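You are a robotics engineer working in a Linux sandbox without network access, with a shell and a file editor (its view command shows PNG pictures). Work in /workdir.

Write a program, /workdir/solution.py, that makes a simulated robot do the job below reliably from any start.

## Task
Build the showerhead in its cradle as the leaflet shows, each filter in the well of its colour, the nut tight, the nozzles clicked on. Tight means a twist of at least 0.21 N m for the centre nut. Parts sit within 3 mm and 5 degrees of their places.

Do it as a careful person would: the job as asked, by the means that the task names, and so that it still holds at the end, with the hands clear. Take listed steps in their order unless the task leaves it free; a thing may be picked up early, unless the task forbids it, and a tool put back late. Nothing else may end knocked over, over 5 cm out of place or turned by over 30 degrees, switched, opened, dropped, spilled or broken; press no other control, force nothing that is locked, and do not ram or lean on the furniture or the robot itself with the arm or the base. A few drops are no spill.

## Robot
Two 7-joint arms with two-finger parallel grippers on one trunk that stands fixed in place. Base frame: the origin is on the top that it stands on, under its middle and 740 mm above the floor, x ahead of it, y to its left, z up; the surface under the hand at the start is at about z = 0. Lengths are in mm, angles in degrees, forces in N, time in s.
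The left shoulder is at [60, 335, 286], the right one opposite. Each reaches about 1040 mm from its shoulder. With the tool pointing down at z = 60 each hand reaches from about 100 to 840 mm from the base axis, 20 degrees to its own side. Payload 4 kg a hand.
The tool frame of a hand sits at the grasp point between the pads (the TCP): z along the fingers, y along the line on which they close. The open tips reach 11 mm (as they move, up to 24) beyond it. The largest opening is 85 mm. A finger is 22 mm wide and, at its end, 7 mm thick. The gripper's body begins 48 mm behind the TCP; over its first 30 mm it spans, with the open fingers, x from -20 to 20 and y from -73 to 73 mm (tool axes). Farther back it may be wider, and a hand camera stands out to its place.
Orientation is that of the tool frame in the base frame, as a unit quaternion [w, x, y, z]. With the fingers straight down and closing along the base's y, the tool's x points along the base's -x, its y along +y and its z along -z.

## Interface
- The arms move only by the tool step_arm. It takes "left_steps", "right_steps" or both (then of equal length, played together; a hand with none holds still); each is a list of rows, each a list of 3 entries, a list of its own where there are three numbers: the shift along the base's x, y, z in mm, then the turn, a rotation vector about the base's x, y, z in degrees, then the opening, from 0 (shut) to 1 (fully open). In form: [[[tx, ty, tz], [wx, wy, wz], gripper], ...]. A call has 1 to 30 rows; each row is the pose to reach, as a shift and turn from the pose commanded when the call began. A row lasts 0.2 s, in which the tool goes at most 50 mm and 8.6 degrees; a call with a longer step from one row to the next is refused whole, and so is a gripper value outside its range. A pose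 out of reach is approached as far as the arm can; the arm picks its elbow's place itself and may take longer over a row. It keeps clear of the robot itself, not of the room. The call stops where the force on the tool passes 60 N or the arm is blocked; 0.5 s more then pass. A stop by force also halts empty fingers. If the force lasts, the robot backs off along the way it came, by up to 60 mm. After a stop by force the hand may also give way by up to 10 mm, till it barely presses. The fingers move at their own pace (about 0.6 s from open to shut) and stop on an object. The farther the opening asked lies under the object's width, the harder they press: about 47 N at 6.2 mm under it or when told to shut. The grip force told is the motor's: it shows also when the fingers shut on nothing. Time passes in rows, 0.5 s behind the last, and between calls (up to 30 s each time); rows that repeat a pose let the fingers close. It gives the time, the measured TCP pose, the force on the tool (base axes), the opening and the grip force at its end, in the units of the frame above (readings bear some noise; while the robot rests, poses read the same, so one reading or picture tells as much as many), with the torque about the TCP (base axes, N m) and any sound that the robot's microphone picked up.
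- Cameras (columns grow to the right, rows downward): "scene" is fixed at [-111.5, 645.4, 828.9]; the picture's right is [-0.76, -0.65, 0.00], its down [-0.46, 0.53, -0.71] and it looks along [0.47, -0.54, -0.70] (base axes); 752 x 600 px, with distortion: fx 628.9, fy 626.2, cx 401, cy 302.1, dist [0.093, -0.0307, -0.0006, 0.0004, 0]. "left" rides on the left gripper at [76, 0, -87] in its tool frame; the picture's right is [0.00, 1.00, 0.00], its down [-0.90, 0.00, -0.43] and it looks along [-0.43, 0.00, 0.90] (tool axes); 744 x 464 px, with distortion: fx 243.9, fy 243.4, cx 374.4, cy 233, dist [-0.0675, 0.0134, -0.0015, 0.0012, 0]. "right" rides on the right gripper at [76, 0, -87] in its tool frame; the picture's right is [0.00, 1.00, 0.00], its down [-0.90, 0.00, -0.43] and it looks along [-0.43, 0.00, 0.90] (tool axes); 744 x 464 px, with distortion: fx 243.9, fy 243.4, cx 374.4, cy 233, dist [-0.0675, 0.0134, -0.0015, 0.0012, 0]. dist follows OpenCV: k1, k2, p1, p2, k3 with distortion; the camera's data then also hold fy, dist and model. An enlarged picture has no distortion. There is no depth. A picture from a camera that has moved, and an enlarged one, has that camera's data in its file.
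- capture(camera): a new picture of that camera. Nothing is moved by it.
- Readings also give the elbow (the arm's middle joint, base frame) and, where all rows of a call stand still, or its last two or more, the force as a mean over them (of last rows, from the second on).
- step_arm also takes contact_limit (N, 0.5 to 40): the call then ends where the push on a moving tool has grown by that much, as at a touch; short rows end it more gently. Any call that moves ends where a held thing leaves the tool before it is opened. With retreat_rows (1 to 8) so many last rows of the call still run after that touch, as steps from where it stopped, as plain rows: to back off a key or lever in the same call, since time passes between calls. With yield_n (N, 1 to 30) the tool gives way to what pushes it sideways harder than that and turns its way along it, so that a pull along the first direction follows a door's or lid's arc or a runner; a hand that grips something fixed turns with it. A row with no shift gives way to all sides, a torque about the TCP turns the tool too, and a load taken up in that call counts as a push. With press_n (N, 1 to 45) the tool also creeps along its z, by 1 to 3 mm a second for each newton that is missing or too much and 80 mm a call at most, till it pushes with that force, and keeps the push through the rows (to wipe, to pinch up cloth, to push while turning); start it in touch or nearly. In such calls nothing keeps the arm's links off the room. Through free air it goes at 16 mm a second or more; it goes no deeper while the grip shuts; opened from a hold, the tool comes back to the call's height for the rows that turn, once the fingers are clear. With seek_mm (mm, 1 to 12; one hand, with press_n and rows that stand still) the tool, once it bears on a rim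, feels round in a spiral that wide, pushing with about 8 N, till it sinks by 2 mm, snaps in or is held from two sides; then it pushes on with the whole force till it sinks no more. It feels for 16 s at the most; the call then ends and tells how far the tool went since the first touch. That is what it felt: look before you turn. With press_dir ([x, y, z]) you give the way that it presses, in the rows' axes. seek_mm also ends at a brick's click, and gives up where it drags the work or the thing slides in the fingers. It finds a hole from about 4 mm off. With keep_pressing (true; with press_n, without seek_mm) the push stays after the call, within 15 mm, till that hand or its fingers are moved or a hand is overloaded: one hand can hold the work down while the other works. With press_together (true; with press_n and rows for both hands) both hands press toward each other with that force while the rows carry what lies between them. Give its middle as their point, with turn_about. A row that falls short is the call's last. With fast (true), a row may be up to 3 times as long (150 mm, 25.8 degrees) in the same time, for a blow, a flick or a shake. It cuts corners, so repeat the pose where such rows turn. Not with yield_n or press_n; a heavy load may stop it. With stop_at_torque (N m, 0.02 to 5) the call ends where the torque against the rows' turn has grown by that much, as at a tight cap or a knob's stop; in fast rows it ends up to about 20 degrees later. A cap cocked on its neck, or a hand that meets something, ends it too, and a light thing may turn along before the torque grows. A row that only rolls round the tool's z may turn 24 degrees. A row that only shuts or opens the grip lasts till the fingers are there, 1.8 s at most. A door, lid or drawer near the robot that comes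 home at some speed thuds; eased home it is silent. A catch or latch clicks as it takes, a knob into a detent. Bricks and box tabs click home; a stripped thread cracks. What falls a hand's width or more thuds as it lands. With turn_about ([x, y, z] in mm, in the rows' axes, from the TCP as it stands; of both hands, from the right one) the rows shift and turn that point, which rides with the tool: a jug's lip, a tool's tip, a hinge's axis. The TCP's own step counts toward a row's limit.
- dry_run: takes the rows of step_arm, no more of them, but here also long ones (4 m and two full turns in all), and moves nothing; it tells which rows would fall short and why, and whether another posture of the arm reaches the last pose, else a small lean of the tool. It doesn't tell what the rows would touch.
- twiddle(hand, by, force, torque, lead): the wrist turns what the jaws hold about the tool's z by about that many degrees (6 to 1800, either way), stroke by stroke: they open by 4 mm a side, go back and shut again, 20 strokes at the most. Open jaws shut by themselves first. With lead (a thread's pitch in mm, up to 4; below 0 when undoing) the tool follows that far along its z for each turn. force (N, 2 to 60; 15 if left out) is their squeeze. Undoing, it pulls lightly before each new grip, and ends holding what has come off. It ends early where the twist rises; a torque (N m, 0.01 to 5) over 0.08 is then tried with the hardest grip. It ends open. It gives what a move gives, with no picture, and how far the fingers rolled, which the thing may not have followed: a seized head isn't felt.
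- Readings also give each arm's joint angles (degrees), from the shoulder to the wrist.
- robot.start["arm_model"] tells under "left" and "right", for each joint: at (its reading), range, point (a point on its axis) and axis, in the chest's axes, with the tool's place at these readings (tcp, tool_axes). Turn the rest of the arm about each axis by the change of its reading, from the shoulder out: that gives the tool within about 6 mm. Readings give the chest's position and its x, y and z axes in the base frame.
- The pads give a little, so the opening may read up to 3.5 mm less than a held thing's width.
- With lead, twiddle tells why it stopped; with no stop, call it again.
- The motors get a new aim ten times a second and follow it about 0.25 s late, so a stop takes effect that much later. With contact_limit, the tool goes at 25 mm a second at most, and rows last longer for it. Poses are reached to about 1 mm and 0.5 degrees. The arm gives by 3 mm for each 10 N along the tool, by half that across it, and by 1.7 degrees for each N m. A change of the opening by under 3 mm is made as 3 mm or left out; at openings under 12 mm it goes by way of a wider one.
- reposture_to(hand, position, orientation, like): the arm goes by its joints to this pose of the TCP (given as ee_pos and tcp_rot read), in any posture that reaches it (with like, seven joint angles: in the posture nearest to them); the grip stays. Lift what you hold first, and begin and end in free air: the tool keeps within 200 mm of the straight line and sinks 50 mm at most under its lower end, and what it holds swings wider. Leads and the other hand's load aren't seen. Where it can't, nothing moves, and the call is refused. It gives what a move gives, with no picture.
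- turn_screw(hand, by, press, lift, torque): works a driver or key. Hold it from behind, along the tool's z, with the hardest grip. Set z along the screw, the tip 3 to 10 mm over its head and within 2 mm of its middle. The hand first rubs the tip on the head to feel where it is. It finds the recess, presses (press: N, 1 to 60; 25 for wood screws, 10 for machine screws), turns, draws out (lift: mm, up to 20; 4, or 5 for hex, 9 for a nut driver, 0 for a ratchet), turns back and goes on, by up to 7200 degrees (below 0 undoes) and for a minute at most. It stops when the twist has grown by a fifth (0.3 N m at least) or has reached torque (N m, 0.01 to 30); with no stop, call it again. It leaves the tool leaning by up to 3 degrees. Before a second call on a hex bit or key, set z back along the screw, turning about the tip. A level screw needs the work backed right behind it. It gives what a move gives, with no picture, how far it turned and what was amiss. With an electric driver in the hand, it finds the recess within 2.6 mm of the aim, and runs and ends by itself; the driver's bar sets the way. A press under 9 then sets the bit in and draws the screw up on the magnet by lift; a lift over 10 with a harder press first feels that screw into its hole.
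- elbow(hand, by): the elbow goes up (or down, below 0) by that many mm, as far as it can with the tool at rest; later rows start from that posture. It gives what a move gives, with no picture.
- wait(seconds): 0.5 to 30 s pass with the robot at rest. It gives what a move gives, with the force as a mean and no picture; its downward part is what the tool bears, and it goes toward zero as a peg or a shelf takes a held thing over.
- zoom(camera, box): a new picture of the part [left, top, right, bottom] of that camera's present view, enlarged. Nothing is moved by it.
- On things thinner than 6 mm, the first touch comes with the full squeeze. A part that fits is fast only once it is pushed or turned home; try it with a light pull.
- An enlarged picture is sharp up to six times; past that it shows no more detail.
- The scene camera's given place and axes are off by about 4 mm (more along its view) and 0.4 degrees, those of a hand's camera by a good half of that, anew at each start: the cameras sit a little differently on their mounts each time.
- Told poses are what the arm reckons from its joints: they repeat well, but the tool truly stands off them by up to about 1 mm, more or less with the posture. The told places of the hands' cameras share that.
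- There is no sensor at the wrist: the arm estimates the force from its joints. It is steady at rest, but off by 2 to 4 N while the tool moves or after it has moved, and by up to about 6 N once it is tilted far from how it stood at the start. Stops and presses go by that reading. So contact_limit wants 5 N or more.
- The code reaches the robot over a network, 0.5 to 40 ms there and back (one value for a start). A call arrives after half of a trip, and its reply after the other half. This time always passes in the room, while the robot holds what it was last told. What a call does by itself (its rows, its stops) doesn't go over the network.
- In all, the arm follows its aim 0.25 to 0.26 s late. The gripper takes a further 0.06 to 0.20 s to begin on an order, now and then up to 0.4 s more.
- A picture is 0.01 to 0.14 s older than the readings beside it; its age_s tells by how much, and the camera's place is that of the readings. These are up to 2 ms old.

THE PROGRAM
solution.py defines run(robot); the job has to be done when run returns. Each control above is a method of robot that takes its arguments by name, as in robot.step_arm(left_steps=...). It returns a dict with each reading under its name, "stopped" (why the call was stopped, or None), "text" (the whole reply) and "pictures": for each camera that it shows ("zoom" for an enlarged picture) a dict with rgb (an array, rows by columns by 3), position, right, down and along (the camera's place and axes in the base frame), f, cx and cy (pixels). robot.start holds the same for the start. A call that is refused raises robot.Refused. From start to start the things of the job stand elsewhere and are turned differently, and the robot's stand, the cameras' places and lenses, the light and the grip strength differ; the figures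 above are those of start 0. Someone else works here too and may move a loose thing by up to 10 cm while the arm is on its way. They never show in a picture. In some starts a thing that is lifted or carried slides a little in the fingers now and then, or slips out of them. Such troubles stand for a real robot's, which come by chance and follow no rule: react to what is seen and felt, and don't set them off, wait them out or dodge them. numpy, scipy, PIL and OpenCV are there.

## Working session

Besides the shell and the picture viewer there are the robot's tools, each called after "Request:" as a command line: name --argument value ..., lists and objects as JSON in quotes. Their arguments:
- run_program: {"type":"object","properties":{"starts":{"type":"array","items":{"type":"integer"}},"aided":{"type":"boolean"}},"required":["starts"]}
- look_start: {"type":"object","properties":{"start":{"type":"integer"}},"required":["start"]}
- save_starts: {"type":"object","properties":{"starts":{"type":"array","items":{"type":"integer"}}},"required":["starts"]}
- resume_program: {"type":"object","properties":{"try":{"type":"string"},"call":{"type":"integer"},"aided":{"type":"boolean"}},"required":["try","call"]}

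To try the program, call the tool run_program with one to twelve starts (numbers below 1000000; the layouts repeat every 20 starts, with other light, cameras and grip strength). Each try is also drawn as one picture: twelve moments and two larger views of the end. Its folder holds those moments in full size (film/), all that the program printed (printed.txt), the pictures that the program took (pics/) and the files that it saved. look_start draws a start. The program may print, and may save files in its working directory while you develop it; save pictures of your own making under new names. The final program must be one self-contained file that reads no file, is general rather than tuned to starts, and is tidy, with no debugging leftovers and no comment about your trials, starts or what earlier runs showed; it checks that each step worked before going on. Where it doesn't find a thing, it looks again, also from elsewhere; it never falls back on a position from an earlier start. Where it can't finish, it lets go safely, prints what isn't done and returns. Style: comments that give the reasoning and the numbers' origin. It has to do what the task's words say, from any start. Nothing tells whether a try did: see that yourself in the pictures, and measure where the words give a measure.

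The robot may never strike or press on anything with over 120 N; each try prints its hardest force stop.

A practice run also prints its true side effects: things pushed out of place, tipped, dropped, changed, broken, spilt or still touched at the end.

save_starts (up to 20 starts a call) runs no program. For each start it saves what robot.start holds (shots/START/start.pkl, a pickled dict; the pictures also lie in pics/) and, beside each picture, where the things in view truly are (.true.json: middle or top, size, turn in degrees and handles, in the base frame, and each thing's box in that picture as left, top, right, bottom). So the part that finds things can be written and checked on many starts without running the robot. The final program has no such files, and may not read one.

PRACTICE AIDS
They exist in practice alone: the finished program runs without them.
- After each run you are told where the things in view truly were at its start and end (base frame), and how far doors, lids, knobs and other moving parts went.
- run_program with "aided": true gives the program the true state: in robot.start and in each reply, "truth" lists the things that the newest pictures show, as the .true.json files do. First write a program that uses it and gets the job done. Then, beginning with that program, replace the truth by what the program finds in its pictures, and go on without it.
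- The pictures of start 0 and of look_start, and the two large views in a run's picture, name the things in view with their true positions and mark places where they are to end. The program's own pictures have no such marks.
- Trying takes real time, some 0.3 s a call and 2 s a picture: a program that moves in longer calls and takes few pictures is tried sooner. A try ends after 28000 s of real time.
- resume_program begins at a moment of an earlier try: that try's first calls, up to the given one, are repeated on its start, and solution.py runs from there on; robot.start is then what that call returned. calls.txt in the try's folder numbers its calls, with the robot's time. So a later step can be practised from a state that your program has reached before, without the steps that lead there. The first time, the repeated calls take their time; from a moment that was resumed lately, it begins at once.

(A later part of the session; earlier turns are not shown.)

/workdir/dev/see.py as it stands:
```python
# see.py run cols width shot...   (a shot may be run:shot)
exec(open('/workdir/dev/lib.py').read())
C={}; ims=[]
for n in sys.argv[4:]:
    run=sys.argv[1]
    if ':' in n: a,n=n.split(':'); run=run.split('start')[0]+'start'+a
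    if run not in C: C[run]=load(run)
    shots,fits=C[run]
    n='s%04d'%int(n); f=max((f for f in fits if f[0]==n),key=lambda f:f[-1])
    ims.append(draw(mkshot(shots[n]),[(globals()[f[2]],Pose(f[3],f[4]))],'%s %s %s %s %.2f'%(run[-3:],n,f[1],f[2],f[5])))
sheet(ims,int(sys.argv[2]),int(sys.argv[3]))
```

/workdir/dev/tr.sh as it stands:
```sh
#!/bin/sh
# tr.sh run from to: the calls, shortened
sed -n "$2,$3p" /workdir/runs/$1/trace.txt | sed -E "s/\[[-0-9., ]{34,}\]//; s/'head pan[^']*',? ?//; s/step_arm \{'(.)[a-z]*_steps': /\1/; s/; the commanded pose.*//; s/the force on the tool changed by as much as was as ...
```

Request:
run_program --starts '[260,261,262,263,264,266,268,271,273,275,277,279]'

```text
start 260: the program ran to its end; ended at 947 s after 643 calls; force stops 0; side effects: none; picture: runs/025_start260/film.png
truly, at the start (base frame, mm): post seal middle [246.0, 312.0, 12.0], turned -158.0 degrees; cotton filter middle [390.0, -132.0, 12.0], turned -128.0 degrees; carbon filter middle [338.0, 111.0, 12.0], turned -18.0 degrees; citrus filter middle [520.0, 209.0, 12.0], turned -79.0 degrees; mineral filter middle [181.0, -24.0, 12.0], turned 118.0 degrees; diffuser disc middle [381.0, 330.0, 8.0], turned -148.0 degrees; spray plate middle [531.0, -248.0, 18.0], turned -110.0 degrees; nozzle middle [86.0, 73.0, 8.0], turned -61.0 degrees; nozzle middle [198.0, -293.0, 8.0], turned 38.0 degrees; nozzle middle [255.0, -156.0, 8.0], turned 69.0 degrees; nozzle middle [369.0, -237.0, 8.0], turned -164.0 degrees; nozzle middle [256.0, -109.0, 8.0], turned 107.0 degrees; nozzle middle [349.0, -191.0, 8.0], turned 140.0 degrees; centre nut middle [419.0, 153.0, 8.0], turned 113.0 degrees; showerhead body middle [394.0, 0.0, 48.0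], turned -90.0 degrees; shower leaflet middle [666.0, 306.0, 133.0], turned -95.0 degrees
truly, at the end (base frame, mm): post seal middle [320.0, 0.0, 30.0], turned 149.0 degrees; cotton filter middle [342.0, -22.0, 30.0], turned -112.0 degrees; carbon filter middle [343.0, 23.0, 30.0], turned 57.0 degrees; citrus filter middle [298.0, 24.0, 30.0], turned -10.0 degrees; mineral filter middle [296.0, -22.0, 30.0], turned 42.0 degrees; diffuser disc middle [320.0, 0.0, 50.0], turned 174.0 degrees; spray plate middle [320.0, 1.0, 55.0], turned -91.0 degrees; nozzle middle [289.0, -17.0, 70.0], turned -51.0 degrees; nozzle middle [171.0, -100.0, 10.0], turned 50.0 degrees; nozzle middle [321.0, 37.0, 70.0], turned 117.0 degrees; nozzle middle [319.0, -35.0, 70.0], turned -86.0 degrees; nozzle middle [352.0, 18.0, 71.0], turned 86.0 degrees; nozzle middle [289.0, 19.0, 71.0], turned 1.0 degrees; centre nut middle [320.0, 0.0, 81.0], turned 112.0 degrees
cotton filter: injected drop; trying again
mineral filter: injected drop; trying again
nozzle: injected drop; trying again
nozzle: no hand can get to a free spot on the table; trying again
nozzle: injected drop; trying again
nozzle: the nozzle was not reached (no hand can get to it); trying again
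nozzle: the nozzle was not reached (no hand can get to it); trying again
nozzle: the nozzle was not reached (no hand can get to it); trying again
nozzle: the nozzle was not reached (no hand can get to it); trying again
nozzle: the nozzle was not reached (no hand can get to it); trying again
nozzle: the nozzle was not reached (no hand can get to it); trying again
nozzle: the nozzle was not reached (no hand can get to it); trying again
nozzle: the nozzle was not reached (no hand can get to it); trying again
nozzle: the nozzle was not reached (no hand can get to it); trying again
nozzle: the nozzle was not reached (no hand can get to it); trying again
Stopped, because the nozzle would not go onto its seat. Not fitted: nozzle.

start 261: the program ran to its end; ended at 557 s after 343 calls; force stops 0; side effects: none; picture: runs/025_start261/film.png
truly, at the start (base frame, mm): post seal middle [312.0, 310.0, 12.0], turned -6.0 degrees; cotton filter middle [145.0, 159.0, 12.0], turned -29.0 degrees; carbon filter middle [301.0, 238.0, 12.0], turned 152.0 degrees; citrus filter middle [192.0, 247.0, 12.0], turned -36.0 degrees; mineral filter middle [312.0, 155.0, 12.0], turned 78.0 degrees; diffuser disc middle [283.0, 454.0, 8.0], turned 101.0 degrees; spray plate middle [390.0, -246.0, 18.0], turned 88.0 degrees; nozzle middle [134.0, 24.0, 8.0], turned 34.0 degrees; nozzle middle [349.0, -133.0, 8.0], turned 131.0 degrees; nozzle middle [204.0, -156.0, 8.0], turned 148.0 degrees; nozzle middle [199.0, -84.0, 8.0], turned -153.0 degrees; nozzle middle [262.0, -150.0, 8.0], turned -176.0 degrees; nozzle middle [351.0, -339.0, 8.0], turned -83.0 degrees; centre nut middle [198.0, 41.0, 8.0], turned 81.0 degrees; showerhead body middle [394.0, 0.0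, 48.0], turned -90.0 degrees; shower leaflet middle [537.0, 356.0, 133.0], turned -93.0 degrees
truly, at the end (base frame, mm): spray plate middle [321.0, 1.0, 55.0], turned 90.0 degrees; nozzle middle [134.0, 24.0, 8.0], turned 34.0 degrees; nozzle middle [333.0, -88.0, 10.0], turned -163.0 degrees; nozzle middle [204.0, -156.0, 8.0], turned 148.0 degrees; nozzle middle [199.0, -84.0, 8.0], turned -153.0 degrees; nozzle middle [262.0, -150.0, 8.0], turned -176.0 degrees; nozzle middle [351.0, -339.0, 8.0], turned -83.0 degrees; centre nut middle [321.0, 1.0, 81.0], turned 75.0 degrees; shower leaflet middle [537.0, 356.0, 133.0], turned -93.0 degrees
diffuser disc: injected drop; trying again
nozzle: injected drop; trying again
nozzle: the nozzle was not reached (no hand can get to it); trying again
nozzle: the nozzle was not reached (no hand can get to it); trying again
nozzle: the nozzle was not reached (no hand can get to it); trying again
nozzle: the nozzle was not reached (no hand can get to it); trying again
nozzle: the nozzle was not reached (no hand can get to it); trying again
nozzle: the nozzle was not reached (no hand can get to it); trying again
nozzle: the nozzle was not reached (no hand can get to it); trying again
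nozzle: the nozzle was not reached (no hand can get to it); trying again
nozzle: the nozzle was not reached (no hand can get to it); trying again
nozzle: the nozzle was not reached (no hand can get to it); trying again
nozzle: the nozzle was not reached (no hand can get to it); trying again
Stopped, because the nozzle would not go onto its seat. Not fitted: nozzle, nozzle, nozzle, nozzle, nozzle, nozzle.

start 262: the program ran to its end; ended at 714 s after 466 calls; force stops 0; side effects: none; picture: runs/025_start262/film.png
truly, at the start (base frame, mm): post seal middle [254.0, -186.0, 12.0], turned 142.0 degrees; cotton filter middle [340.0, 370.0, 12.0], turned -20.0 degrees; carbon filter middle [233.0, 349.0, 12.0], turned -30.0 degrees; citrus filter middle [243.0, 186.0, 12.0], turned 62.0 degrees; mineral filter middle [194.0, 133.0, 12.0], turned -44.0 degrees; diffuser disc middle [380.0, 494.0, 8.0], turned -46.0 degrees; spray plate middle [345.0, -315.0, 18.0], turned 180.0 degrees; nozzle middle [370.0, -119.0, 8.0], turned -67.0 degrees; nozzle middle [272.0, -93.0, 8.0], turned 101.0 degrees; nozzle middle [172.0, -173.0, 8.0], turned -27.0 degrees; nozzle middle [205.0, 24.0, 8.0], turned 93.0 degrees; nozzle middle [538.0, -169.0, 8.0], turned 138.0 degrees; nozzle middle [221.0, -77.0, 8.0], turned 78.0 degrees; centre nut middle [481.0, -59.0, 8.0], turned -40.0 degrees; showerhead body middle [394.0, 50.0, 48.0], turned -90.0 degrees; shower leaflet middle [634.0, 398.0, 133.0], turned -88.0 degrees
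truly, at the end (base frame, mm): post seal middle [321.0, 50.0, 30.0], turned 170.0 degrees; cotton filter middle [344.0, 28.0, 30.0], turned -63.0 degrees; carbon filter middle [343.0, 72.0, 30.0], turned 18.0 degrees; citrus filter middle [298.0, 72.0, 30.0], turned 121.0 degrees; mineral filter middle [298.0, 28.0, 30.0], turned -74.0 degrees; diffuser disc middle [321.0, 50.0, 50.0], turned -120.0 degrees; spray plate middle [321.0, 50.0, 55.0], turned -149.0 degrees; nozzle middle [290.0, 32.0, 70.0], turned -49.0 degrees; nozzle middle [321.0, 86.0, 70.0], turned 168.0 degrees; nozzle middle [322.0, 14.0, 70.0], turned -53.0 degrees; nozzle middle [352.0, 69.0, 70.0], turned 83.0 degrees; nozzle middle [353.0, 33.0, 71.0], turned -169.0 degrees; nozzle middle [290.0, 68.0, 70.0], turned -22.0 degrees; centre nut middle [321.0, 50.0, 81.0], turned -58.0 degrees; shower leaflet middle [634.0, 398.0, 133.0], turned -88.0 degrees
diffuser disc: injected drop; trying again
The showerhead is built.

start 263: the program ran to its end; ended at 1915 s after 1038 calls; force stops 0; side effects: spray jet5 on the floor; picture: runs/025_start263/film.png
truly, at the start (base frame, mm): post seal middle [191.0, 133.0, 12.0], turned -47.0 degrees; cotton filter middle [164.0, 332.0, 12.0], turned 106.0 degrees; carbon filter middle [162.0, 80.0, 12.0], turned 169.0 degrees; citrus filter middle [357.0, 263.0, 12.0], turned -87.0 degrees; mineral filter middle [502.0, 169.0, 12.0], turned 145.0 degrees; diffuser disc middle [414.0, 389.0, 8.0], turned 53.0 degrees; spray plate middle [353.0, -258.0, 18.0], turned -40.0 degrees; nozzle middle [281.0, 109.0, 8.0], turned -154.0 degrees; nozzle middle [197.0, -197.0, 8.0], turned -179.0 degrees; nozzle middle [193.0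, -51.0, 8.0], turned -134.0 degrees; nozzle middle [385.0, -112.0, 8.0], turned 20.0 degrees; nozzle middle [405.0, 177.0, 8.0], turned 175.0 degrees; nozzle middle [335.0, 112.0, 8.0], turned 124.0 degrees; centre nut middle [126.0, 217.0, 8.0], turned -131.0 degrees; shower leaflet middle [685.0, 290.0, 133.0], turned -85.0 degrees; showerhead body middle [394.0, 0.0, 48.0], turned -90.0 degrees
truly, at the end (base frame, mm): spray plate middle [320.0, 1.0, 55.0], turned -30.0 degrees; nozzle middle [281.0, 109.0, 8.0], turned -154.0 degrees; nozzle middle [321.0, 37.0, 70.0], turned -173.0 degrees; nozzle middle [289.0, 19.0, 70.0], turned 110.0 degrees; nozzle middle [352.0, 19.0, 70.0], turned -35.0 degrees; nozzle middle [405.0, 177.0, 8.0], turned 175.0 degrees; centre nut middle [320.0, 0.0, 81.0], turned 9.0 degrees; showerhead body middle [394.0, 0.0, 48.0], turned -90.0 degrees; shower leaflet middle [685.0, 290.0, 133.0], turned -85.0 degrees
citrus filter: the citrus filter is no longer where it was; trying again
citrus filter: injected drop; trying again
centre nut: injected drop; trying again
nozzle: injected drop; trying again
DEV ABORT

start 264: the program ran to its end; ended at 339 s after 185 calls; force stops 0; side effects: none; picture: runs/025_start264/film.png
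truly, at the start (base frame, mm): post seal middle [247.0, -63.0, 12.0], turned -13.0 degrees; cotton filter middle [229.0, 243.0, 12.0], turned 110.0 degrees; carbon filter middle [305.0, 284.0, 12.0], turned 53.0 degrees; citrus filter middle [162.0, 149.0, 12.0], turned 20.0 degrees; mineral filter middle [139.0, 274.0, 12.0], turned 93.0 degrees; diffuser disc middle [221.0, 462.0, 8.0], turned -157.0 degrees; spray plate middle [441.0, -141.0, 18.0], turned -81.0 degrees; nozzle middle [103.0, -31.0, 8.0], turned -33.0 degrees; nozzle middle [136.0, -127.0, 8.0], turned -135.0 degrees; nozzle middle [386.0, -4.0, 8.0], turned -62.0 degrees; nozzle middle [231.0, -190.0, 8.0], turned 112.0 degrees; nozzle middle [62.0, -149.0, 8.0], turned -30.0 degrees; centre nut middle [364.0, 250.0, 8.0], turned 168.0 degrees; showerhead body middle [344.0, 100.0, 48.0], turned -90.0 degrees; shower leaflet middle [637.0, 353.0, 133.0], turned -82.0 degrees; hose clips box middle [710.0, -430.0, 35.0], turned -86.0 degrees
truly, at the end (base frame, mm): post seal middle [270.0, 101.0, 30.0], turned -1.0 degrees; cotton filter middle [293.0, 78.0, 30.0], turned 169.0 degrees; carbon filter middle [439.0, 327.0, 12.0], turned 61.0 degrees; citrus filter middle [162.0, 149.0, 12.0], turned 20.0 degrees; mineral filter middle [139.0, 274.0, 12.0], turned 93.0 degrees; diffuser disc middle [221.0, 462.0, 8.0], turned -157.0 degrees; spray plate middle [441.0, -141.0, 18.0], turned -81.0 degrees; nozzle middle [81.0, 62.0, 8.0], turned 113.0 degrees; nozzle middle [103.0, -31.0, 8.0], turned -33.0 degrees; nozzle middle [136.0, -127.0, 8.0], turned -135.0 degrees; nozzle middle [386.0, -4.0, 8.0], turned -62.0 degrees; nozzle middle [231.0, -190.0, 8.0], turned 112.0 degrees;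 nozzle middle [62.0, -149.0, 8.0], turned -30.0 degrees; centre nut middle [364.0, 250.0, 8.0], turned 168.0 degrees; showerhead body middle [345.0, 101.0, 48.0], turned -90.0 degrees
carbon filter: injected drop; trying again
carbon filter: the carbon filter was not reached (the left arm fell short); trying again
carbon filter: the carbon filter was not reached (no hand can get to it); trying again
carbon filter: the carbon filter was not reached (no hand can get to it); trying again
carbon filter: the carbon filter was not reached (no hand can get to it); trying again
carbon filter: the carbon filter was not reached (no hand can get to it); trying again
carbon filter: the carbon filter was not reached (no hand can get to it); trying again
carbon filter: the carbon filter was not reached (no hand can get to it); trying again
carbon filter: the carbon filter was not reached (no hand can get to it); trying again
carbon filter: the carbon filter was not reached (no hand can get to it); trying again
carbon filter: the carbon filter was not reached (no hand can get to it); trying again
carbon filter: the carbon filter was not reached (no hand can get to it); trying again
Stopped, because the carbon filter would not go onto its seat. Not fitted: carbon filter, citrus filter, mineral filter, diffuser disc, spray plate, centre nut, nozzle, nozzle, nozzle, nozzle, nozzle, nozzle.

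start 266: the program ran to its end; ended at 358 s after 296 calls; force stops 0; side effects: spray body tipped; spray face is still touched; spray nut is still touched; picture: runs/025_start266/film.png
truly, at the start (base frame, mm): post seal middle [323.0, 253.0, 12.0], turned 149.0 degrees; cotton filter middle [218.0, 163.0, 12.0], turned -136.0 degrees; carbon filter middle [115.0, 277.0, 12.0], turned -93.0 degrees; citrus filter middle [143.0, -1.0, 12.0], turned 80.0 degrees; diffuser disc middle [325.0, 157.0, 8.0], turned -78.0 degrees; spray plate middle [236.0, -288.0, 18.0], turned 0.0 degrees; nozzle middle [258.0, 266.0, 8.0], turned 62.0 degrees; nozzle middle [432.0, -237.0, 8.0], turned 154.0 degrees; nozzle middle [222.0, -165.0, 8.0], turned 62.0 degrees; nozzle middle [445.0, 39.0, 8.0], turned -28.0 degrees; nozzle middle [376.0, -189.0, 8.0], turned -54.0 degrees; centre nut middle [334.0, 52.0, 8.0], turned -133.0 degrees; shower leaflet middle [523.0, 304.0, 133.0], turned -86.0 degrees; showerhead body middle [344.0, -50.0, 48.0], turned -90.0 degrees
truly, at the end (base frame, mm): post seal middle [305.0, 384.0, 322.0], turned -81.0 degrees; cotton filter middle [301.0, 411.0, 305.0], turned 91.0 degrees; carbon filter middle [299.0, 367.0, 295.0], turned 72.0 degrees; citrus filter middle [308.0, 357.0, 339.0], turned 4.0 degrees; mineral filter middle [311.0, 401.0, 348.0], turned 95.0 degrees; diffuser disc middle [285.0, 384.0, 326.0], turned 86.0 degrees; spray plate middle [280.0, 384.0, 328.0], turned 115.0 degrees; nozzle middle [258.0, 266.0, 8.0], turned 62.0 degrees; nozzle middle [159.0, -201.0, 8.0], turned -162.0 degrees; nozzle middle [432.0, -237.0, 8.0], turned 154.0 degrees; nozzle middle [222.0, -165.0, 8.0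], turned 62.0 degrees; nozzle middle [446.0, 35.0, 8.0], turned -26.0 degrees; nozzle middle [376.0, -189.0, 8.0], turned -54.0 degrees; centre nut middle [248.0, 385.0, 335.0], turned -78.0 degrees; showerhead body middle [272.0, 401.0, 256.0], turned 86.0 degrees; shower leaflet middle [480.0, 443.0, 133.0], turned -111.0 degrees
mineral filter: injected drop; trying again
spray plate: stopped in row 4 (right hand): the held thing left the tool; the commanded pose is now the measured one; trying again
centre nut: the showerhead cannot be made out; trying again
Stopped, because the centre nut cannot be set down. Not fitted: centre nut, nozzle, nozzle, nozzle, nozzle, nozzle, nozzle.

start 268: the program ran to its end; ended at 712 s after 474 calls; force stops 0; side effects: none; picture: runs/025_start268/film.png
truly, at the start (base frame, mm): post seal middle [356.0, -17.0, 12.0], turned 24.0 degrees; cotton filter middle [436.0, 323.0, 12.0], turned -164.0 degrees; carbon filter middle [168.0, 369.0, 12.0], turned 16.0 degrees; citrus filter middle [462.0, -37.0, 12.0], turned -151.0 degrees; mineral filter middle [354.0, 274.0, 12.0], turned 151.0 degrees; diffuser disc middle [416.0, 456.0, 8.0], turned -90.0 degrees; spray plate middle [426.0, -185.0, 18.0], turned 169.0 degrees; nozzle middle [75.0, -179.0, 8.0], turned 92.0 degrees; nozzle middle [543.0, -47.0, 8.0], turned -39.0 degrees; nozzle middle [289.0, -36.0, 8.0], turned -40.0 degrees; nozzle middle [304.0, -91.0, 8.0], turned 0.0 degrees; nozzle middle [300.0, 226.0, 8.0], turned 117.0 degrees; centre nut middle [248.0, 345.0, 8.0], turned -161.0 degrees; shower leaflet middle [618.0, 416.0, 133.0], turned -78.0 degrees; showerhead body middle [394.0, 100.0, 48.0], turned -90.0 degrees
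truly, at the end (base frame, mm): cotton filter middle [343.0, 78.0, 30.0], turned -151.0 degrees; mineral filter middle [298.0, 79.0, 30.0], turned 30.0 degrees; diffuser disc middle [320.0, 101.0, 50.0], turned -132.0 degrees; spray plate middle [320.0, 100.0, 55.0], turned -150.0 degrees; nozzle middle [289.0, 82.0, 70.0], turned -143.0 degrees; nozzle middle [351.0, 82.0, 70.0], turned -148.0 degrees; nozzle middle [320.0, 64.0, 70.0], turned -141.0 degrees; nozzle middle [320.0, 136.0, 71.0], turned -80.0 degrees; nozzle middle [289.0, 118.0, 70.0], turned 65.0 degrees; nozzle middle [351.0, 118.0, 70.0], turned 166.0 degrees; centre nut middle [320.0, 101.0, 81.0], turned 144.0 degrees; shower leaflet middle [618.0, 416.0, 133.0], turned -78.0 degrees; showerhead body middle [394.0, 100.0, 48.0], turned -90.0 degrees
spray plate: injected drop; trying again
The showerhead is built.

start 271: the program ran to its end; ended at 1190 s after 1255 calls; force stops 0; side effects: none; picture: runs/025_start271/film.png
truly, at the start (base frame, mm): post seal middle [238.0, 161.0, 12.0], turned 156.0 degrees; cotton filter middle [406.0, 225.0, 12.0], turned -58.0 degrees; carbon filter middle [383.0, 172.0, 12.0], turned 121.0 degrees; citrus filter middle [222.0, -178.0, 12.0], turned 163.0 degrees; mineral filter middle [163.0, 50.0, 12.0], turned 20.0 degrees; diffuser disc middle [298.0, 265.0, 8.0], turned 3.0 degrees; spray plate middle [375.0, -249.0, 18.0], turned 67.0 degrees; nozzle middle [244.0, -354.0, 8.0], turned 40.0 degrees; nozzle middle [119.0, -198.0, 8.0], turned -29.0 degrees; nozzle middle [218.0, 16.0, 8.0], turned 140.0 degrees; nozzle middle [187.0, -67.0, 8.0], turned -123.0 degrees; nozzle middle [241.0, -231.0, 8.0], turned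 98.0 degrees; nozzle middle [189.0, -249.0, 8.0], turned 66.0 degrees; centre nut middle [397.0, 77.0, 8.0], turned -32.0 degrees; showerhead body middle [394.0, -50.0, 48.0], turned -90.0 degrees; hose clips box middle [760.0, -580.0, 35.0], turned -86.0 degrees
truly, at the end (base frame, mm): post seal middle [321.0, -51.0, 30.0], turned 149.0 degrees; cotton filter middle [343.0, -74.0, 30.0], turned -83.0 degrees; carbon filter middle [344.0, -29.0, 30.0], turned 10.0 degrees; citrus filter middle [298.0, -29.0, 30.0], turned -92.0 degrees; mineral filter middle [298.0, -74.0, 30.0], turned -55.0 degrees; diffuser disc middle [142.0, -72.0, 9.0], turned 148.0 degrees; spray plate middle [375.0, -249.0, 18.0], turned 67.0 degrees; nozzle middle [244.0, -354.0, 8.0], turned 40.0 degrees; nozzle middle [119.0, -198.0, 8.0], turned -29.0 degrees; nozzle middle [218.0, 16.0, 8.0], turned 140.0 degrees; nozzle middle [148.0, -106.0, 8.0], turned -150.0 degrees; nozzle middle [241.0, -231.0, 8.0], turned 98.0 degrees; nozzle middle [189.0, -249.0, 8.0], turned 66.0 degrees; centre nut middle [397.0, 77.0, 8.0], turned -32.0 degrees
post seal: injected drop; trying again
diffuser disc: injected drop; trying again
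diffuser disc: the diffuser disc is no longer where it was; trying again
diffuser disc: the diffuser disc was not reached (no hand can get to it); trying again
diffuser disc: the diffuser disc is no longer where it was; trying again
diffuser disc: the diffuser disc is no longer where it was; trying again
diffuser disc: the diffuser disc is no longer where it was; trying again
diffuser disc: the diffuser disc was not reached (no hand can get to it); trying again
diffuser disc: the diffuser disc is no longer where it was; trying again
diffuser disc: the diffuser disc was not reached (no hand can get to it); trying again
diffuser disc: the diffuser disc is no longer where it was; trying again
diffuser disc: the diffuser disc is no longer where it was; trying again
diffuser disc: the diffuser disc was not reached (no hand can get to it); trying again
Stopped, because the diffuser disc would not go onto its seat. Not fitted: diffuser disc, spray plate, centre nut, nozzle, nozzle, nozzle, nozzle, nozzle, nozzle.

start 273: the program ran to its end; ended at 773 s after 507 calls; force stops 0; side effects: none; picture: runs/025_start273/film.png
truly, at the start (base frame, mm): post seal middle [210.0, -89.0, 12.0], turned -61.0 degrees; cotton filter middle [293.0, 162.0, 12.0], turned 149.0 degrees; carbon filter middle [171.0, 324.0, 12.0], turned 18.0 degrees; citrus filter middle [347.0, 231.0, 12.0], turned 8.0 degrees; mineral filter middle [217.0, 126.0, 12.0], turned -111.0 degrees; diffuser disc middle [276.0, 335.0, 8.0], turned -103.0 degrees; spray plate middle [517.0, -194.0, 18.0], turned -117.0 degrees; nozzle middle [175.0, 74.0, 8.0], turned -137.0 degrees; nozzle middle [326.0, -92.0, 8.0], turned -128.0 degrees; nozzle middle [355.0, -223.0, 8.0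], turned -127.0 degrees; nozzle middle [262.0, -224.0, 8.0], turned -30.0 degrees; nozzle middle [131.0, 101.0, 8.0], turned 172.0 degrees; nozzle middle [504.0, 157.0, 8.0], turned -34.0 degrees; centre nut middle [393.0, -85.0, 8.0], turned -54.0 degrees; showerhead body middle [394.0, 50.0, 48.0], turned -90.0 degrees; shower leaflet middle [647.0, 380.0, 133.0], turned -93.0 degrees
truly, at the end (base frame, mm): citrus filter middle [298.0, 73.0, 30.0], turned 48.0 degrees; mineral filter middle [298.0, 27.0, 30.0], turned 157.0 degrees; diffuser disc middle [320.0, 50.0, 50.0], turned -156.0 degrees; spray plate middle [320.0, 50.0, 55.0], turned -90.0 degrees; nozzle middle [289.0, 69.0, 70.0], turned -59.0 degrees; nozzle middle [352.0, 68.0, 70.0], turned -36.0 degrees; nozzle middle [351.0, 32.0, 70.0], turned -72.0 degrees; nozzle middle [320.0, 14.0, 70.0], turned -55.0 degrees; nozzle middle [289.0, 33.0, 70.0], turned 106.0 degrees; nozzle middle [321.0, 86.0, 70.0], turned -76.0 degrees; centre nut middle [320.0, 50.0, 81.0], turned -71.0 degrees
cotton filter: injected drop; trying again
citrus filter: the citrus filter is no longer where it was; trying again
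The showerhead is built.

start 275: the program ran to its end; ended at 655 s after 370 calls; force stops 6, the hardest at 102 N; side effects: spray face is still touched; spray jet1 is still touched; picture: runs/025_start275/film.png
truly, at the start (base frame, mm): post seal middle [272.0, 387.0, 12.0], turned 57.0 degrees; cotton filter middle [465.0, 405.0, 12.0], turned 12.0 degrees; carbon filter middle [471.0, 308.0, 12.0], turned 124.0 degrees; citrus filter middle [408.0, 463.0, 12.0], turned 44.0 degrees; mineral filter middle [412.0, 561.0, 12.0], turned 78.0 degrees; diffuser disc middle [643.0, 382.0, 8.0], turned -158.0 degrees; spray plate middle [245.0, -118.0, 18.0], turned 18.0 degrees; nozzle middle [402.0, -29.0, 8.0], turned 94.0 degrees; nozzle middle [496.0, 213.0, 8.0], turned 11.0 degrees; nozzle middle [188.0, 205.0, 8.0], turned 139.0 degrees; nozzle middle [388.0, 35.0, 8.0], turned -25.0 degrees; nozzle middle [219.0, 131.0, 8.0], turned -76.0 degrees; nozzle middle [531.0, 243.0, 8.0], turned 14.0 degrees; centre nut middle [309.0, 344.0, 8.0], turned -101.0 degrees; showerhead body middle [420.0, 145.0, 48.0], turned -135.0 degrees
truly, at the end (base frame, mm): spray plate middle [221.0, 397.0, 295.0], turned 44.0 degrees; nozzle middle [402.0, -29.0, 8.0], turned 94.0 degrees; nozzle middle [255.0, 386.0, 313.0], turned -30.0 degrees; nozzle middle [188.0, 205.0, 8.0], turned 139.0 degrees; nozzle middle [390.0, 32.0, 8.0], turned -24.0 degrees; nozzle middle [208.0, 140.0, 8.0], turned -70.0 degrees; nozzle middle [440.0, 87.0, 22.0], turned -95.0 degrees; centre nut middle [220.0, 396.0, 321.0], turned -138.0 degrees; showerhead body middle [274.0, 342.0, 291.0], turned -136.0 degrees; hose clips box middle [304.0, -488.0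, 35.0], turned -131.0 degrees
carbon filter: stopped in row 7 (left hand): the held thing left the tool; the commanded pose is now the measured one; trying again
nozzle: injected drop; trying again
nozzle: the showerhead cannot be made out; trying again
Stopped, because the nozzle cannot be set down. Not fitted: nozzle, nozzle, nozzle, nozzle, nozzle.

start 277: the program ran to its end; ended at 824 s after 465 calls; force stops 0; side effects: none; picture: runs/025_start277/film.png
truly, at the start (base frame, mm): post seal middle [232.0, 175.0, 12.0], turned 158.0 degrees; cotton filter middle [142.0, -160.0, 12.0], turned 17.0 degrees; carbon filter middle [224.0, 27.0, 12.0], turned 161.0 degrees; citrus filter middle [139.0, 256.0, 12.0], turned -107.0 degrees; mineral filter middle [309.0, 213.0, 12.0], turned -102.0 degrees; diffuser disc middle [353.0, 81.0, 8.0], turned -87.0 degrees; spray plate middle [441.0, -413.0, 18.0], turned 73.0 degrees; nozzle middle [282.0, -360.0, 8.0], turned 120.0 degrees; nozzle middle [155.0, -63.0, 8.0], turned 175.0 degrees; nozzle middle [309.0, -209.0, 8.0], turned -29.0 degrees; nozzle middle [426.0, -235.0, 8.0], turned 16.0 degrees; nozzle middle [471.0, -231.0, 8.0], turned 46.0 degrees; nozzle middle [234.0, -243.0, 8.0], turned 84.0 degrees; centre nut middle [171.0, 75.0, 8.0], turned 3.0 degrees; shower leaflet middle [668.0, 182.0, 133.0], turned -98.0 degrees; showerhead body middle [394.0, -100.0, 48.0], turned -90.0 degrees
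truly, at the end (base frame, mm): spray plate middle [319.0, -100.0, 56.0], turned 150.0 degrees; nozzle middle [282.0, -360.0, 8.0], turned 120.0 degrees; nozzle middle [288.0, -82.0, 70.0], turned -115.0 degrees; nozzle middle [350.0, -82.0, 70.0], turned 61.0 degrees; nozzle middle [319.0, -64.0, 70.0], turned -75.0 degrees; nozzle middle [471.0, -231.0, 8.0], turned 46.0 degrees; nozzle middle [224.0, -227.0, 10.0], turned 133.0 degrees; centre nut middle [320.0, -99.0, 81.0], turned -2.0 degrees; showerhead body middle [394.0, -100.0, 48.0], turned -90.0 degrees
carbon filter: injected drop; trying again
mineral filter: injected drop; trying again
diffuser disc: the diffuser disc is no longer where it was; trying again
spray plate: injected drop; trying again
nozzle: injected drop; trying again
nozzle: the nozzle was not reached (no hand can get to it); trying again
nozzle: the nozzle was not reached (no hand can get to it); trying again
nozzle: the nozzle was not reached (no hand can get to it); trying again
nozzle: the nozzle was not reached (no hand can get to it); trying again
nozzle: the nozzle was not reached (no hand can get to it); trying again
nozzle: the nozzle was not reached (no hand can get to it); trying again
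nozzle: the nozzle was not reached (no hand can get to it); trying again
nozzle: the nozzle was not reached (no hand can get to it); trying again
nozzle: the nozzle was not reached (no hand can get to it); trying again
nozzle: the nozzle was not reached (no hand can get to it); trying again
nozzle: the nozzle was not reached (no hand can get to it); trying again
Stopped, because the nozzle would not go onto its seat. Not fitted: nozzle, nozzle, nozzle.
DEV ABORT

start 279: the program ran to its end; ended at 1044 s after 676 calls; force stops 0; side effects: none; picture: runs/025_start279/film.png
truly, at the start (base frame, mm): post seal middle [414.0, 245.0, 12.0], turned 93.0 degrees; cotton filter middle [339.0, 136.0, 12.0], turned 130.0 degrees; carbon filter middle [480.0, 13.0, 12.0], turned -125.0 degrees; citrus filter middle [187.0, 270.0, 12.0], turned 172.0 degrees; mineral filter middle [250.0, 63.0, 12.0], turned 49.0 degrees; diffuser disc middle [125.0, 61.0, 8.0], turned 115.0 degrees; spray plate middle [442.0, -324.0, 18.0], turned -120.0 degrees; nozzle middle [173.0, -63.0, 8.0], turned 133.0 degrees; nozzle middle [160.0, -108.0, 8.0], turned -89.0 degrees; nozzle middle [300.0, -352.0, 8.0], turned -10.0 degrees; nozzle middle [293.0, -279.0, 8.0], turned 5.0 degrees; nozzle middle [313.0, 19.0, 8.0], turned -28.0 degrees; nozzle middle [218.0, -192.0, 8.0], turned -37.0 degrees; centre nut middle [368.0, 63.0, 8.0], turned -23.0 degrees; shower leaflet middle [689.0, 184.0, 133.0], turned -84.0 degrees; showerhead body middle [394.0, -100.0, 48.0], turned -90.0 degrees
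truly, at the end (base frame, mm): spray plate middle [320.0, -99.0, 55.0], turned -90.0 degrees; nozzle middle [289.0, -81.0, 70.0], turned -161.0 degrees; nozzle middle [289.0, -117.0, 70.0], turned 21.0 degrees; nozzle middle [351.0, -117.0, 70.0], turned -41.0 degrees; nozzle middle [320.0, -135.0, 70.0], turned -81.0 degrees; nozzle middle [351.0, -81.0, 70.0], turned -52.0 degrees; nozzle middle [320.0, -63.0, 70.0], turned -129.0 degrees; centre nut middle [320.0, -100.0, 81.0], turned -41.0 degrees; showerhead body middle [394.0, -100.0, 48.0], turned -90.0 degrees
cotton filter: the cotton filter was not between the fingers; trying again
carbon filter: injected drop; trying again
carbon filter: the carbon filter was not reached (no hand can get to it); trying again
carbon filter: the carbon filter is no longer where it was; trying again
carbon filter: the carbon filter is no longer where it was; trying again
carbon filter: stopped in row 4 (left hand): the held thing left the tool; the commanded pose is now the measured one; trying again
carbon filter: the carbon filter is no longer where it was; trying again
mineral filter: injected drop; trying again
nozzle: injected drop; trying again
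The showerhead is built.
```

```bash
cd /workdir; awk '/insert centre nut/{c=1} c' runs/025_start266/log.txt | head -14 | cut -c1-170; echo; tac runs/025_start275/log.txt | sed '/insert nozzle/q' | tac | head -16 | cut -c1-170
```

```text
269 331s insert centre nut
271 333s   chose the showerhead left cost 0.5 lean 0 head 269 open 0 [272. -50. 100.] failed 0 (0.4s)
272 333s  fit s0272 measure_grip NUT [272.7 -50.4  95. ] tilt 0.0 yaw 28.1 q 0.81 grip [ 0.4  0.  26.8] swing -0.0 (0.2s)
273 333s  fit s0273 measure_carrier PLATE [272.6 -50.   38.2] tilt 0.2 yaw 30.0 q 0.71  (2.0s)
275 338s touch 8 stopped in row 4 (left hand): the force on the tool changed  [274.9, -50.5, 110.0] 28.0
277 338s  fit s0277 measure_grip NUT [274.6 -49.9  93.3] tilt 1.3 yaw -19.4 q 0.62 grip [ 0.1 -0.1 27.5] swing 0.7 (0.2s)
277 338s  fit s0277 measure_grip NUT [274.3 -51.2  95.2] tilt 1.0 yaw 44.1 q 0.59 grip [ 1.4  0.2 25.6] swing -0.6 (0.4s)
278 338s  fit s0278 measure_carrier PLATE [276.2 -49.4  40.3] tilt 0.1 yaw 14.0 q 0.25  (1.2s)
278 338s  fit s0278 measure_carrier PLATE [276.2 -49.4  40.3] tilt 0.1 yaw 14.0 q 0.25  (2.3s)
278 338s   setback in insert the showerhead cannot be made out
278 338s PRINT centre nut: the showerhead cannot be made out; trying again
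278 338s recover
280 344s  fit s0280 measure_grip NUT [276.5 -49.4 124.2] tilt 0.7 yaw -52.5 q 0.70 grip [-0.1 -0.2 27.5] swing 0.8 (0.1s)
280 344s set_down

349 635s insert nozzle
351 638s   chose the showerhead left cost 1.5 lean 0 head 44 open 0 [393. 224.  89.] failed 0 (0.1s)
352 638s  fit s0352 measure_grip NOZZLE [324.7 158.4 122.7] tilt 0.3 yaw -49.7 q 0.78 grip [ 0.9 -0.  27.2] swing -0.4 (0.2s)
353 638s  fit s0353 measure_carrier PLATE [367.4 194.9  34.4] tilt 0.0 yaw -19.0 q 0.15  (0.5s)
353 638s  fit s0353 measure_carrier PLATE [376.  197.2  38. ] tilt 0.0 yaw -13.8 q 0.13  (0.6s)
353 638s   setback in insert the showerhead cannot be made out
353 638s PRINT nozzle: the showerhead cannot be made out; trying again
353 638s recover
354 638s  fit s0354 measure_grip NOZZLE [324.8 158.1 122.9] tilt 0.1 yaw -49.9 q 0.77 grip [ 0.8  0.  27.3] swing -0.2 (0.2s)
354 638s set_down
356 642s   setback in begin_best stopped in row 8 (left hand): the force on the tool passed its limit at 80 N (the readings are from after the stop); the commanded pose i
356 642s   setback in set_down stopped in row 8 (left hand): the force on the tool passed its limit at 80 N (the readings are from after the stop); the commanded pose is 
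356 642s set_down
358 644s   setback in begin_best stopped in row 3 (left hand): the force on the tool passed its limit at 102 N (the readings are from after the stop); the commanded pose 
358 644s   setback in set_down stopped in row 3 (left hand): the force on the tool passed its limit at 102 N (the readings are from after the stop); the commanded pose is
358 644s set_down
```

```bash
cd /workdir; awk '/INJECT nozzle/{c=1} c' runs/025_start275/log.txt | grep -v colour | head -34 | cut -c1-150; python3 dev/see.py 025_start275 3 500 339 346 353 2>&1 | tail -2; W=170 dev/tr.sh 025_start266 274 276
```

```text
329 576s INJECT nozzle row 8 of 13 [407. 192. 104.]
331 579s   setback in begin_best injected drop
331 579s   setback in insert injected drop
331 579s PRINT nozzle: injected drop; trying again
331 579s recover
331 579s search 
333 580s   chose a place to look from left cost 0.5 lean 0 head 0 open 85 [346. 183. 190.] failed 0 (0.0s)
333 580s look_over left
335 580s  fit s0335 identify NOZZLE [368.8 183.2  36. ] tilt 0.0 yaw 0.0 q 0.00  (8.5s)
335 580s look_over left 
337 580s  fit s0337 identify NOZZLE [370.8 267.7  36. ] tilt 0.0 yaw 0.0 q 0.00  (8.7s)
338 580s  fit s0338 identify NOZZLE [489.6  71.8  36. ] tilt 0.0 yaw 0.0 q 0.00  (8.8s)
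340 608s   chose a place to look from left cost 0.3 lean 0 head 0 open 85 [286. 223. 250.] failed 0 (0.0s)
340 608s look_over left
342 608s  fit s0342 identify NOZZLE [402.  189.5  61.9] tilt 0.2 yaw -93.1 q 0.84  (12.0s)
342 608s take nozzle
344 630s   chose it left cost 21.6 lean 0 head 0 open 38 [402. 189.  89.] failed 0 (0.0s)
345 630s  fit s0345 look_closely NOZZLE [401.7 189.5  62.2] tilt 0.1 yaw -93.5 q 0.93  (0.4s)
345 630s  fit s0345 look_closely NOZZLE [401.7 189.5  75.7] tilt 179.8 yaw -62.7 q 0.60  (0.3s)
347 633s touch 10  [401.3, 189.7, 89.3] 37.6
349 635s insert nozzle
351 638s   chose the showerhead left cost 1.5 lean 0 head 44 open 0 [393. 224.  89.] failed 0 (0.1s)
352 638s  fit s0352 measure_grip NOZZLE [324.7 158.4 122.7] tilt 0.3 yaw -49.7 q 0.78 grip [ 0.9 -0.  27.2] swing -0.4 (0.2s)
353 638s  fit s0353 measure_carrier PLATE [367.4 194.9  34.4] tilt 0.0 yaw -19.0 q 0.15  (0.5s)
353 638s  fit s0353 measure_carrier PLATE [376.  197.2  38. ] tilt 0.0 yaw -13.8 q 0.13  (0.6s)
353 638s   setback in insert the showerhead cannot be made out
353 638s PRINT nozzle: the showerhead cannot be made out; trying again
353 638s recover
354 638s  fit s0354 measure_grip NOZZLE [324.8 158.1 122.9] tilt 0.1 yaw -49.9 q 0.77 grip [ 0.8  0.  27.3] swing -0.2 (0.2s)
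354 638s set_down
356 642s   setback in begin_best stopped in row 8 (left hand): the force on the tool passed its limit at 80 N (the readings are from after the stop); 
356 642s   setback in set_down stopped in row 8 (left hand): the force on the tool passed its limit at 80 N (the readings are from after the stop); th
356 642s set_down
358 644s   setback in begin_best stopped in row 3 (left hand): the force on the tool passed its limit at 102 N (the readings are from after the stop);
                        ~~~^^^^^^^^^^^^^^^^^^^^^^^^^^^^^^^^^^^^^^^^^^^^^^^^^
ValueError: max() iterable argument is empty
274 l(1, [0.6, 0.5, -9.5], 0, 0.0)} -> 336.2 [272.9, -49.5, 112.4] [-1.2, -1.6, 1.1] 27.5 46.8 
275 l(4, [-0.0, -0.0, -11.4], 0, 0.0), 'contact_limit': 8} -> 337.6 [274.9, -50.5, 110.0] [0.1, -0.6, 2.1] 28.0 46.8  ["stopped in row 4 (left hand): contact
276 l(2, [-0.0, -0.0, 11.8], 0, 0.0)} -> 338.5 [274.9, -49.7, 120.9] [-0.3, -1.3, -4.3] 28.0 46.4 
```

```bash
cd /workdir; for s in 260 261 264 277; do echo == $s; grep -v colour runs/025_start$s/log.txt | grep -B7 -m1 "was not reached" | cut -c1-150; done
```

```text
== 260
597 918s   elbow right [312.2, -332.9, 623.0] [0.5, 37.1, -18.9, 133.4, -38.8, 44.3, -22.3]
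598 919s   chose a free spot on the table right cost 5.7 lean 0 head -40 open 0 [ 184. -111.   27.] failed 0 (0.2s)
599 919s  fit s0599 measure_grip NOZZLE [ 174.8 -104.6   21.8] tilt 89.7 yaw -126.1 q 0.68 grip [ 4.5 -0.  19.3] swing -134.6 (0.1s)
600 921s touch 7 stopped in row 7 (right hand): the force on the tool changed [183.6, -111.3, 26.9] 19.6
602 924s search 
602 924s take nozzle
602 924s   setback in begin_best no hand can get to it
602 924s   setback in take the nozzle was not reached (no hand can get to it)
== 261
297 516s search 
299 518s   chose a place to look from left cost 0.5 lean 0 head -45 open 85 [281. -54. 190.] failed 0 (0.0s)
299 518s look_over left
301 518s  fit s0301 identify NOZZLE [332.7 -86.1  15. ] tilt 180.0 yaw 127.6 q 0.32  (0.4s)
301 518s  fit s0301 identify NOZZLE [335.7 -95.2   9.9] tilt 90.0 yaw 17.5 q 0.80  (0.7s)
301 518s take nozzle
301 518s   setback in begin_best no hand can get to it
301 518s   setback in take the nozzle was not reached (no hand can get to it)
== 264
133 295s   chose a place to look from left cost 0.4 lean 0 head 0 open 85 [330. 250. 280.] failed 0 (0.0s)
133 295s look_over left
135 295s  fit s0135 identify FILTER [437.6 325.9  23.9] tilt 180.0 yaw -176.0 q 0.25  (0.2s)
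135 295s  fit s0135 identify FILTER [428.4 333.9  11.7] tilt 90.1 yaw -119.8 q 0.86  (0.5s)
135 295s take carbon filter
139 304s   elbow left [104.0, 538.0, 649.1] [-75.8, 31.1, -63.2, 145.1, -29.4, 0.1, 66.8]
140 305s   setback in begin_best the left arm fell short
140 305s   setback in take the carbon filter was not reached (the left arm fell short)
== 277
418 784s search 
420 786s   chose a place to look from left cost 1.1 lean 0 head 270 open 85 [ 252. -142.  190.] failed 0 (0.0s)
420 786s look_over left
422 786s  fit s0422 identify NOZZLE [ 224.5 -225.8   15. ] tilt 180.0 yaw -174.3 q 0.33  (0.2s)
422 786s  fit s0422 identify NOZZLE [ 218.1 -231.9    9.7] tilt 90.0 yaw 133.7 q 0.80  (0.3s)
422 786s take nozzle
422 786s   setback in begin_best no hand can get to it
422 786s   setback in take the nozzle was not reached (no hand can get to it)
```

```bash
cd /workdir; awk '/INJECT diff/{c=1} c' runs/025_start271/log.txt | grep -vE "colour|setback in|recover|search|look_over|q 0.[0-3]" | head -16 | cut -c1-140; echo; awk '/INJECT carbon/{c=1} /fill citrus/{c=0} c' runs/025_start279/log.txt | grep -vE "colour|setback in|recover|search|look_over|elbow|touch|measure_grip" | head -48 | cut -c1-130
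```

```text
176 218s INJECT diffuser disc row 9 of 12 [265. -43. 106.]
178 220s PRINT diffuser disc: injected drop; trying again
180 221s   chose a place to look from right cost 0.2 lean 0 head 45 open 85 [ 232. -110.  190.] failed 0 (0.0s)
184 221s  fit s0184 identify DIFFUSER [266.  -57.9  12.1] tilt 83.0 yaw 143.7 q 0.72  (24.3s)
189 268s   chose a place to look from right cost 0.4 lean 0 head 45 open 85 [172. -70. 250.] failed 0 (0.0s)
192 268s  fit s0192 identify DIFFUSER [305.1 -97.3  38.1] tilt 75.3 yaw -139.5 q 0.49  (22.8s)
196 304s   chose a place to look from right cost 0.2 lean 0 head 45 open 85 [342. -28. 280.] failed 0 (0.0s)
199 306s   chose a place to look from right cost 0.4 lean 0 head 90 open 85 [150. -40. 280.] failed 0 (0.0s)
204 310s   chose a place to look from right cost 0.6 lean 0 head 45 open 85 [ 342. -278.  280.] failed 0 (0.0s)
209 315s   chose a place to look from right cost 0.4 lean 0 head 90 open 85 [370. 210. 280.] failed 0 (0.1s)
212 319s   chose a place to look from right cost 0.5 lean 0 head 45 open 85 [ 562. -278.  280.] failed 0 (0.0s)
215 322s   chose a place to look from right cost 0.4 lean 0 head 0 open 85 [ 330. -500.  280.] failed 0 (0.0s)
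220 325s   chose a place to look from right cost 0.4 lean 0 head -45 open 85 [ 122. -472.  280.] failed 0 (0.0s)
223 327s   elbow right [-78.0, -243.1, 673.9] [-34.3, -23.0, 19.2, 127.8, 7.9, 74.2, 4.9]
224 330s   chose a place to look from right cost 0.2 lean 0 head 0 open 85 [ 550. -500.  280.] failed 0 (0.0s)
229 334s   chose a place to look from left cost 3.5 lean 0 head 0 open 85 [330. 500. 280.] failed 0 (0.0s)

117 141s INJECT carbon filter row 3 of 18 [460.  -1.  50.]
119 144s PRINT carbon filter: injected drop; trying again
122 146s   chose a place to look from left cost 0.1 lean 0 head -45 open 85 [422.  21. 190.] failed 0 (0.0s)
124 146s  fit s0124 identify FILTER [400.6   6.2  23.9] tilt 180.0 yaw -161.1 q 0.26  (0.3s)
124 146s  fit s0124 identify FILTER [402.4  18.   12.5] tilt 90.1 yaw 173.1 q 0.41  (0.7s)
125 146s  fit s0125 identify FILTER [ 239.4 -179.    -0. ] tilt 0.0 yaw -2.1 q 0.23  (0.4s)
125 146s  fit s0125 identify FILTER [ 262.2 -156.7   11.9] tilt 90.0 yaw 136.7 q 0.22  (0.9s)
126 146s  fit s0126 identify FILTER [432.7  -2.7  -0.1] tilt 0.0 yaw 15.6 q 0.08  (0.2s)
126 146s  fit s0126 identify FILTER [437.4  26.6  12. ] tilt 90.0 yaw 136.2 q 0.18  (0.5s)
126 146s  fit s0126 identify FILTER [432.9   2.   -1.2] tilt 48.2 yaw -173.2 q 0.42  (5.5s)
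128 146s  fit s0128 identify FILTER [400.6   6.1  -0. ] tilt 0.0 yaw 14.1 q 0.25  (0.2s)
128 146s  fit s0128 identify FILTER [402.6  18.1  12.7] tilt 90.1 yaw -6.6 q 0.41  (0.4s)
128 146s  fit s0128 identify FILTER [388.9   8.1  11.8] tilt 89.6 yaw 79.1 q 0.88  (4.2s)
128 146s take carbon filter
128 146s PRINT carbon filter: the carbon filter was not reached (no hand can get to it); trying again
130 162s   chose a place to look from left cost 0.0 lean 0 head -45 open 85 [372.  35. 190.] failed 0 (0.0s)
132 162s  fit s0132 identify FILTER [407.7   5.1  24. ] tilt 179.9 yaw -155.8 q 0.30  (0.2s)
132 162s  fit s0132 identify FILTER [401.9  18.5  12. ] tilt 90.4 yaw 170.4 q 0.62  (0.5s)
133 162s  fit s0133 identify FILTER [ 353.4 -159.2    0.6] tilt 0.0 yaw -21.5 q 0.14  (0.4s)
133 162s  fit s0133 identify FILTER [ 365.2 -167.8   12.2] tilt 90.0 yaw 41.9 q 0.30  (0.8s)
134 162s  fit s0134 identify FILTER [408.    5.2  -0. ] tilt 0.0 yaw 19.2 q 0.29  (0.3s)
134 162s  fit s0134 identify FILTER [398.8  -5.2  11.8] tilt 89.6 yaw 166.1 q 0.63  (0.5s)
134 162s  fit s0134 identify FILTER [398.9  -5.2  13.7] tilt 88.1 yaw 153.4 q 0.75  (6.3s)
134 162s take carbon filter
138 178s   chose it left cost 35.3 lean 45 head 262 open 42 [403.  24.  32.] failed 0 (0.0s)
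139 178s  fit s0139 look_closely FILTER [399.7  -5.3   6.2] tilt 91.1 yaw 176.0 q 0.42  (0.3s)
139 178s PRINT carbon filter: the carbon filter is no longer where it was; trying again
144 184s   chose a place to look from left cost 1.0 lean 0 head 270 open 85 [401.  47. 190.] failed 0 (0.0s)
146 184s  fit s0146 identify FILTER [406.5   5.3  -0. ] tilt 0.0 yaw -6.6 q 0.28  (0.3s)
146 184s  fit s0146 identify FILTER [399.2  -5.6  11.8] tilt 90.0 yaw -8.3 q 0.42  (0.7s)
147 184s  fit s0147 identify FILTER [406.4   5.4  24. ] tilt 180.0 yaw 173.1 q 0.28  (0.3s)
147 184s  fit s0147 identify FILTER [401.3  18.2  11.8] tilt 90.0 yaw -5.6 q 0.39  (0.7s)
147 184s  fit s0147 identify FILTER [398.9  -5.2  14.2] tilt 85.1 yaw 135.6 q 0.76  (6.4s)
147 184s take carbon filter
150 196s   chose it left cost 31.9 lean 35 head 264 open 42 [407.  25.  30.] failed 0 (0.0s)
151 196s  fit s0151 look_closely FILTER [399.4  -5.   11.4] tilt 84.1 yaw 160.1 q 0.27  (0.4s)
151 196s PRINT carbon filter: the carbon filter is no longer where it was; trying again
155 200s   chose a place to look from left cost 1.0 lean 0 head 270 open 85 [401.  47. 190.] failed 0 (0.0s)
157 200s  fit s0157 identify FILTER [406.5   5.1  24. ] tilt 180.0 yaw 160.5 q 0.24  (0.3s)
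157 200s  fit s0157 identify FILTER [401.5  18.4  11.7] tilt 90.1 yaw 171.8 q 0.39  (0.5s)
158 200s  fit s0158 identify FILTER [406.8   5.4  23.9] tilt 179.9 yaw -162.6 q 0.27  (0.2s)
158 200s  fit s0158 identify FILTER [401.1  18.4  11.9] tilt 90.0 yaw -5.5 q 0.39  (0.6s)
158 200s  fit s0158 identify FILTER [412.    5.6  11.7] tilt 86.4 yaw -112.6 q 0.75  (6.2s)
158 200s take carbon filter
162 214s   chose it left cost 55.6 lean 45 head -7 open 42 [383.   9.  31.] failed 0 (0.1s)
163 214s  fit s0163 look_closely FILTER [412.8   5.3  11.8] tilt 89.7 yaw -98.0 q 0.84  (0.3s)
167 220s insert carbon filter
167 220s set_down
```

```bash
cd /workdir; cat dev/see.py; python3 dev/see.py 025_start271 3 500 184 192 279:124 279:139 279:147 279:163 2>&1 | tail -2;  awk '/INJECT diff/{c=1} c' runs/025_start271/log.txt | grep -E "fit|take" | grep -vE "identify.*q 0.[0-4]" | head -12 | cut -c1-140
```

```text
# see.py run cols width shot...   (a shot may be run:shot)
exec(open('/workdir/dev/lib.py').read())
C={}; ims=[]
for n in sys.argv[4:]:
    run=sys.argv[1]
    if ':' in n: a,n=n.split(':'); run=run.split('start')[0]+'start'+a
    if run not in C: C[run]=load(run)
    shots,fits=C[run]
    n='s%04d'%int(n); f=max((f for f in fits if f[0]==n),key=lambda f:f[-1])
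    ims.append(draw(mkshot(shots[n]),[(globals()[f[2]],Pose(f[3],f[4]))],'%s %s %s %s %.2f'%(run[-3:],n,f[1],f[2],f[5])))
sheet(ims,int(sys.argv[2]),int(sys.argv[3]))
184 221s  fit s0184 identify DIFFUSER [266.  -57.9  12.1] tilt 83.0 yaw 143.7 q 0.72  (24.3s)
251 360s  fit s0251 identify DIFFUSER [426.8 -39.4  51.3] tilt 90.6 yaw -0.7 q 0.70  (20.8s)
281 432s  fit s0281 identify DIFFUSER [ 376.5 -761.6   58.6] tilt 90.2 yaw -135.2 q 0.70  (7.4s)
281 432s take diffuser disc
286 445s  fit s0286 look_closely DIFFUSER [ 380.8 -759.1   49.4] tilt 91.1 yaw -135.4 q 0.17  (0.4s)
286 445s   setback in take the diffuser disc is no longer where it was
292 450s  fit s0292 identify DIFFUSER [ 342.  -754.4   36.4] tilt 98.5 yaw 126.8 q 0.92  (7.4s)
297 459s  fit s0297 identify DIFFUSER [ 356.5 -781.     7.7] tilt 84.6 yaw -17.8 q 0.82  (7.4s)
346 508s  fit s0346 identify DIFFUSER [ 247.1 -780.2   27.1] tilt 89.8 yaw 59.9 q 0.74  (8.0s)
382 618s  fit s0382 identify DIFFUSER [-17.7  24.9  52.5] tilt 89.2 yaw -1.5 q 0.61  (7.2s)
382 618s take diffuser disc
382 618s   setback in take the diffuser disc was not reached (no hand can get to it)
```

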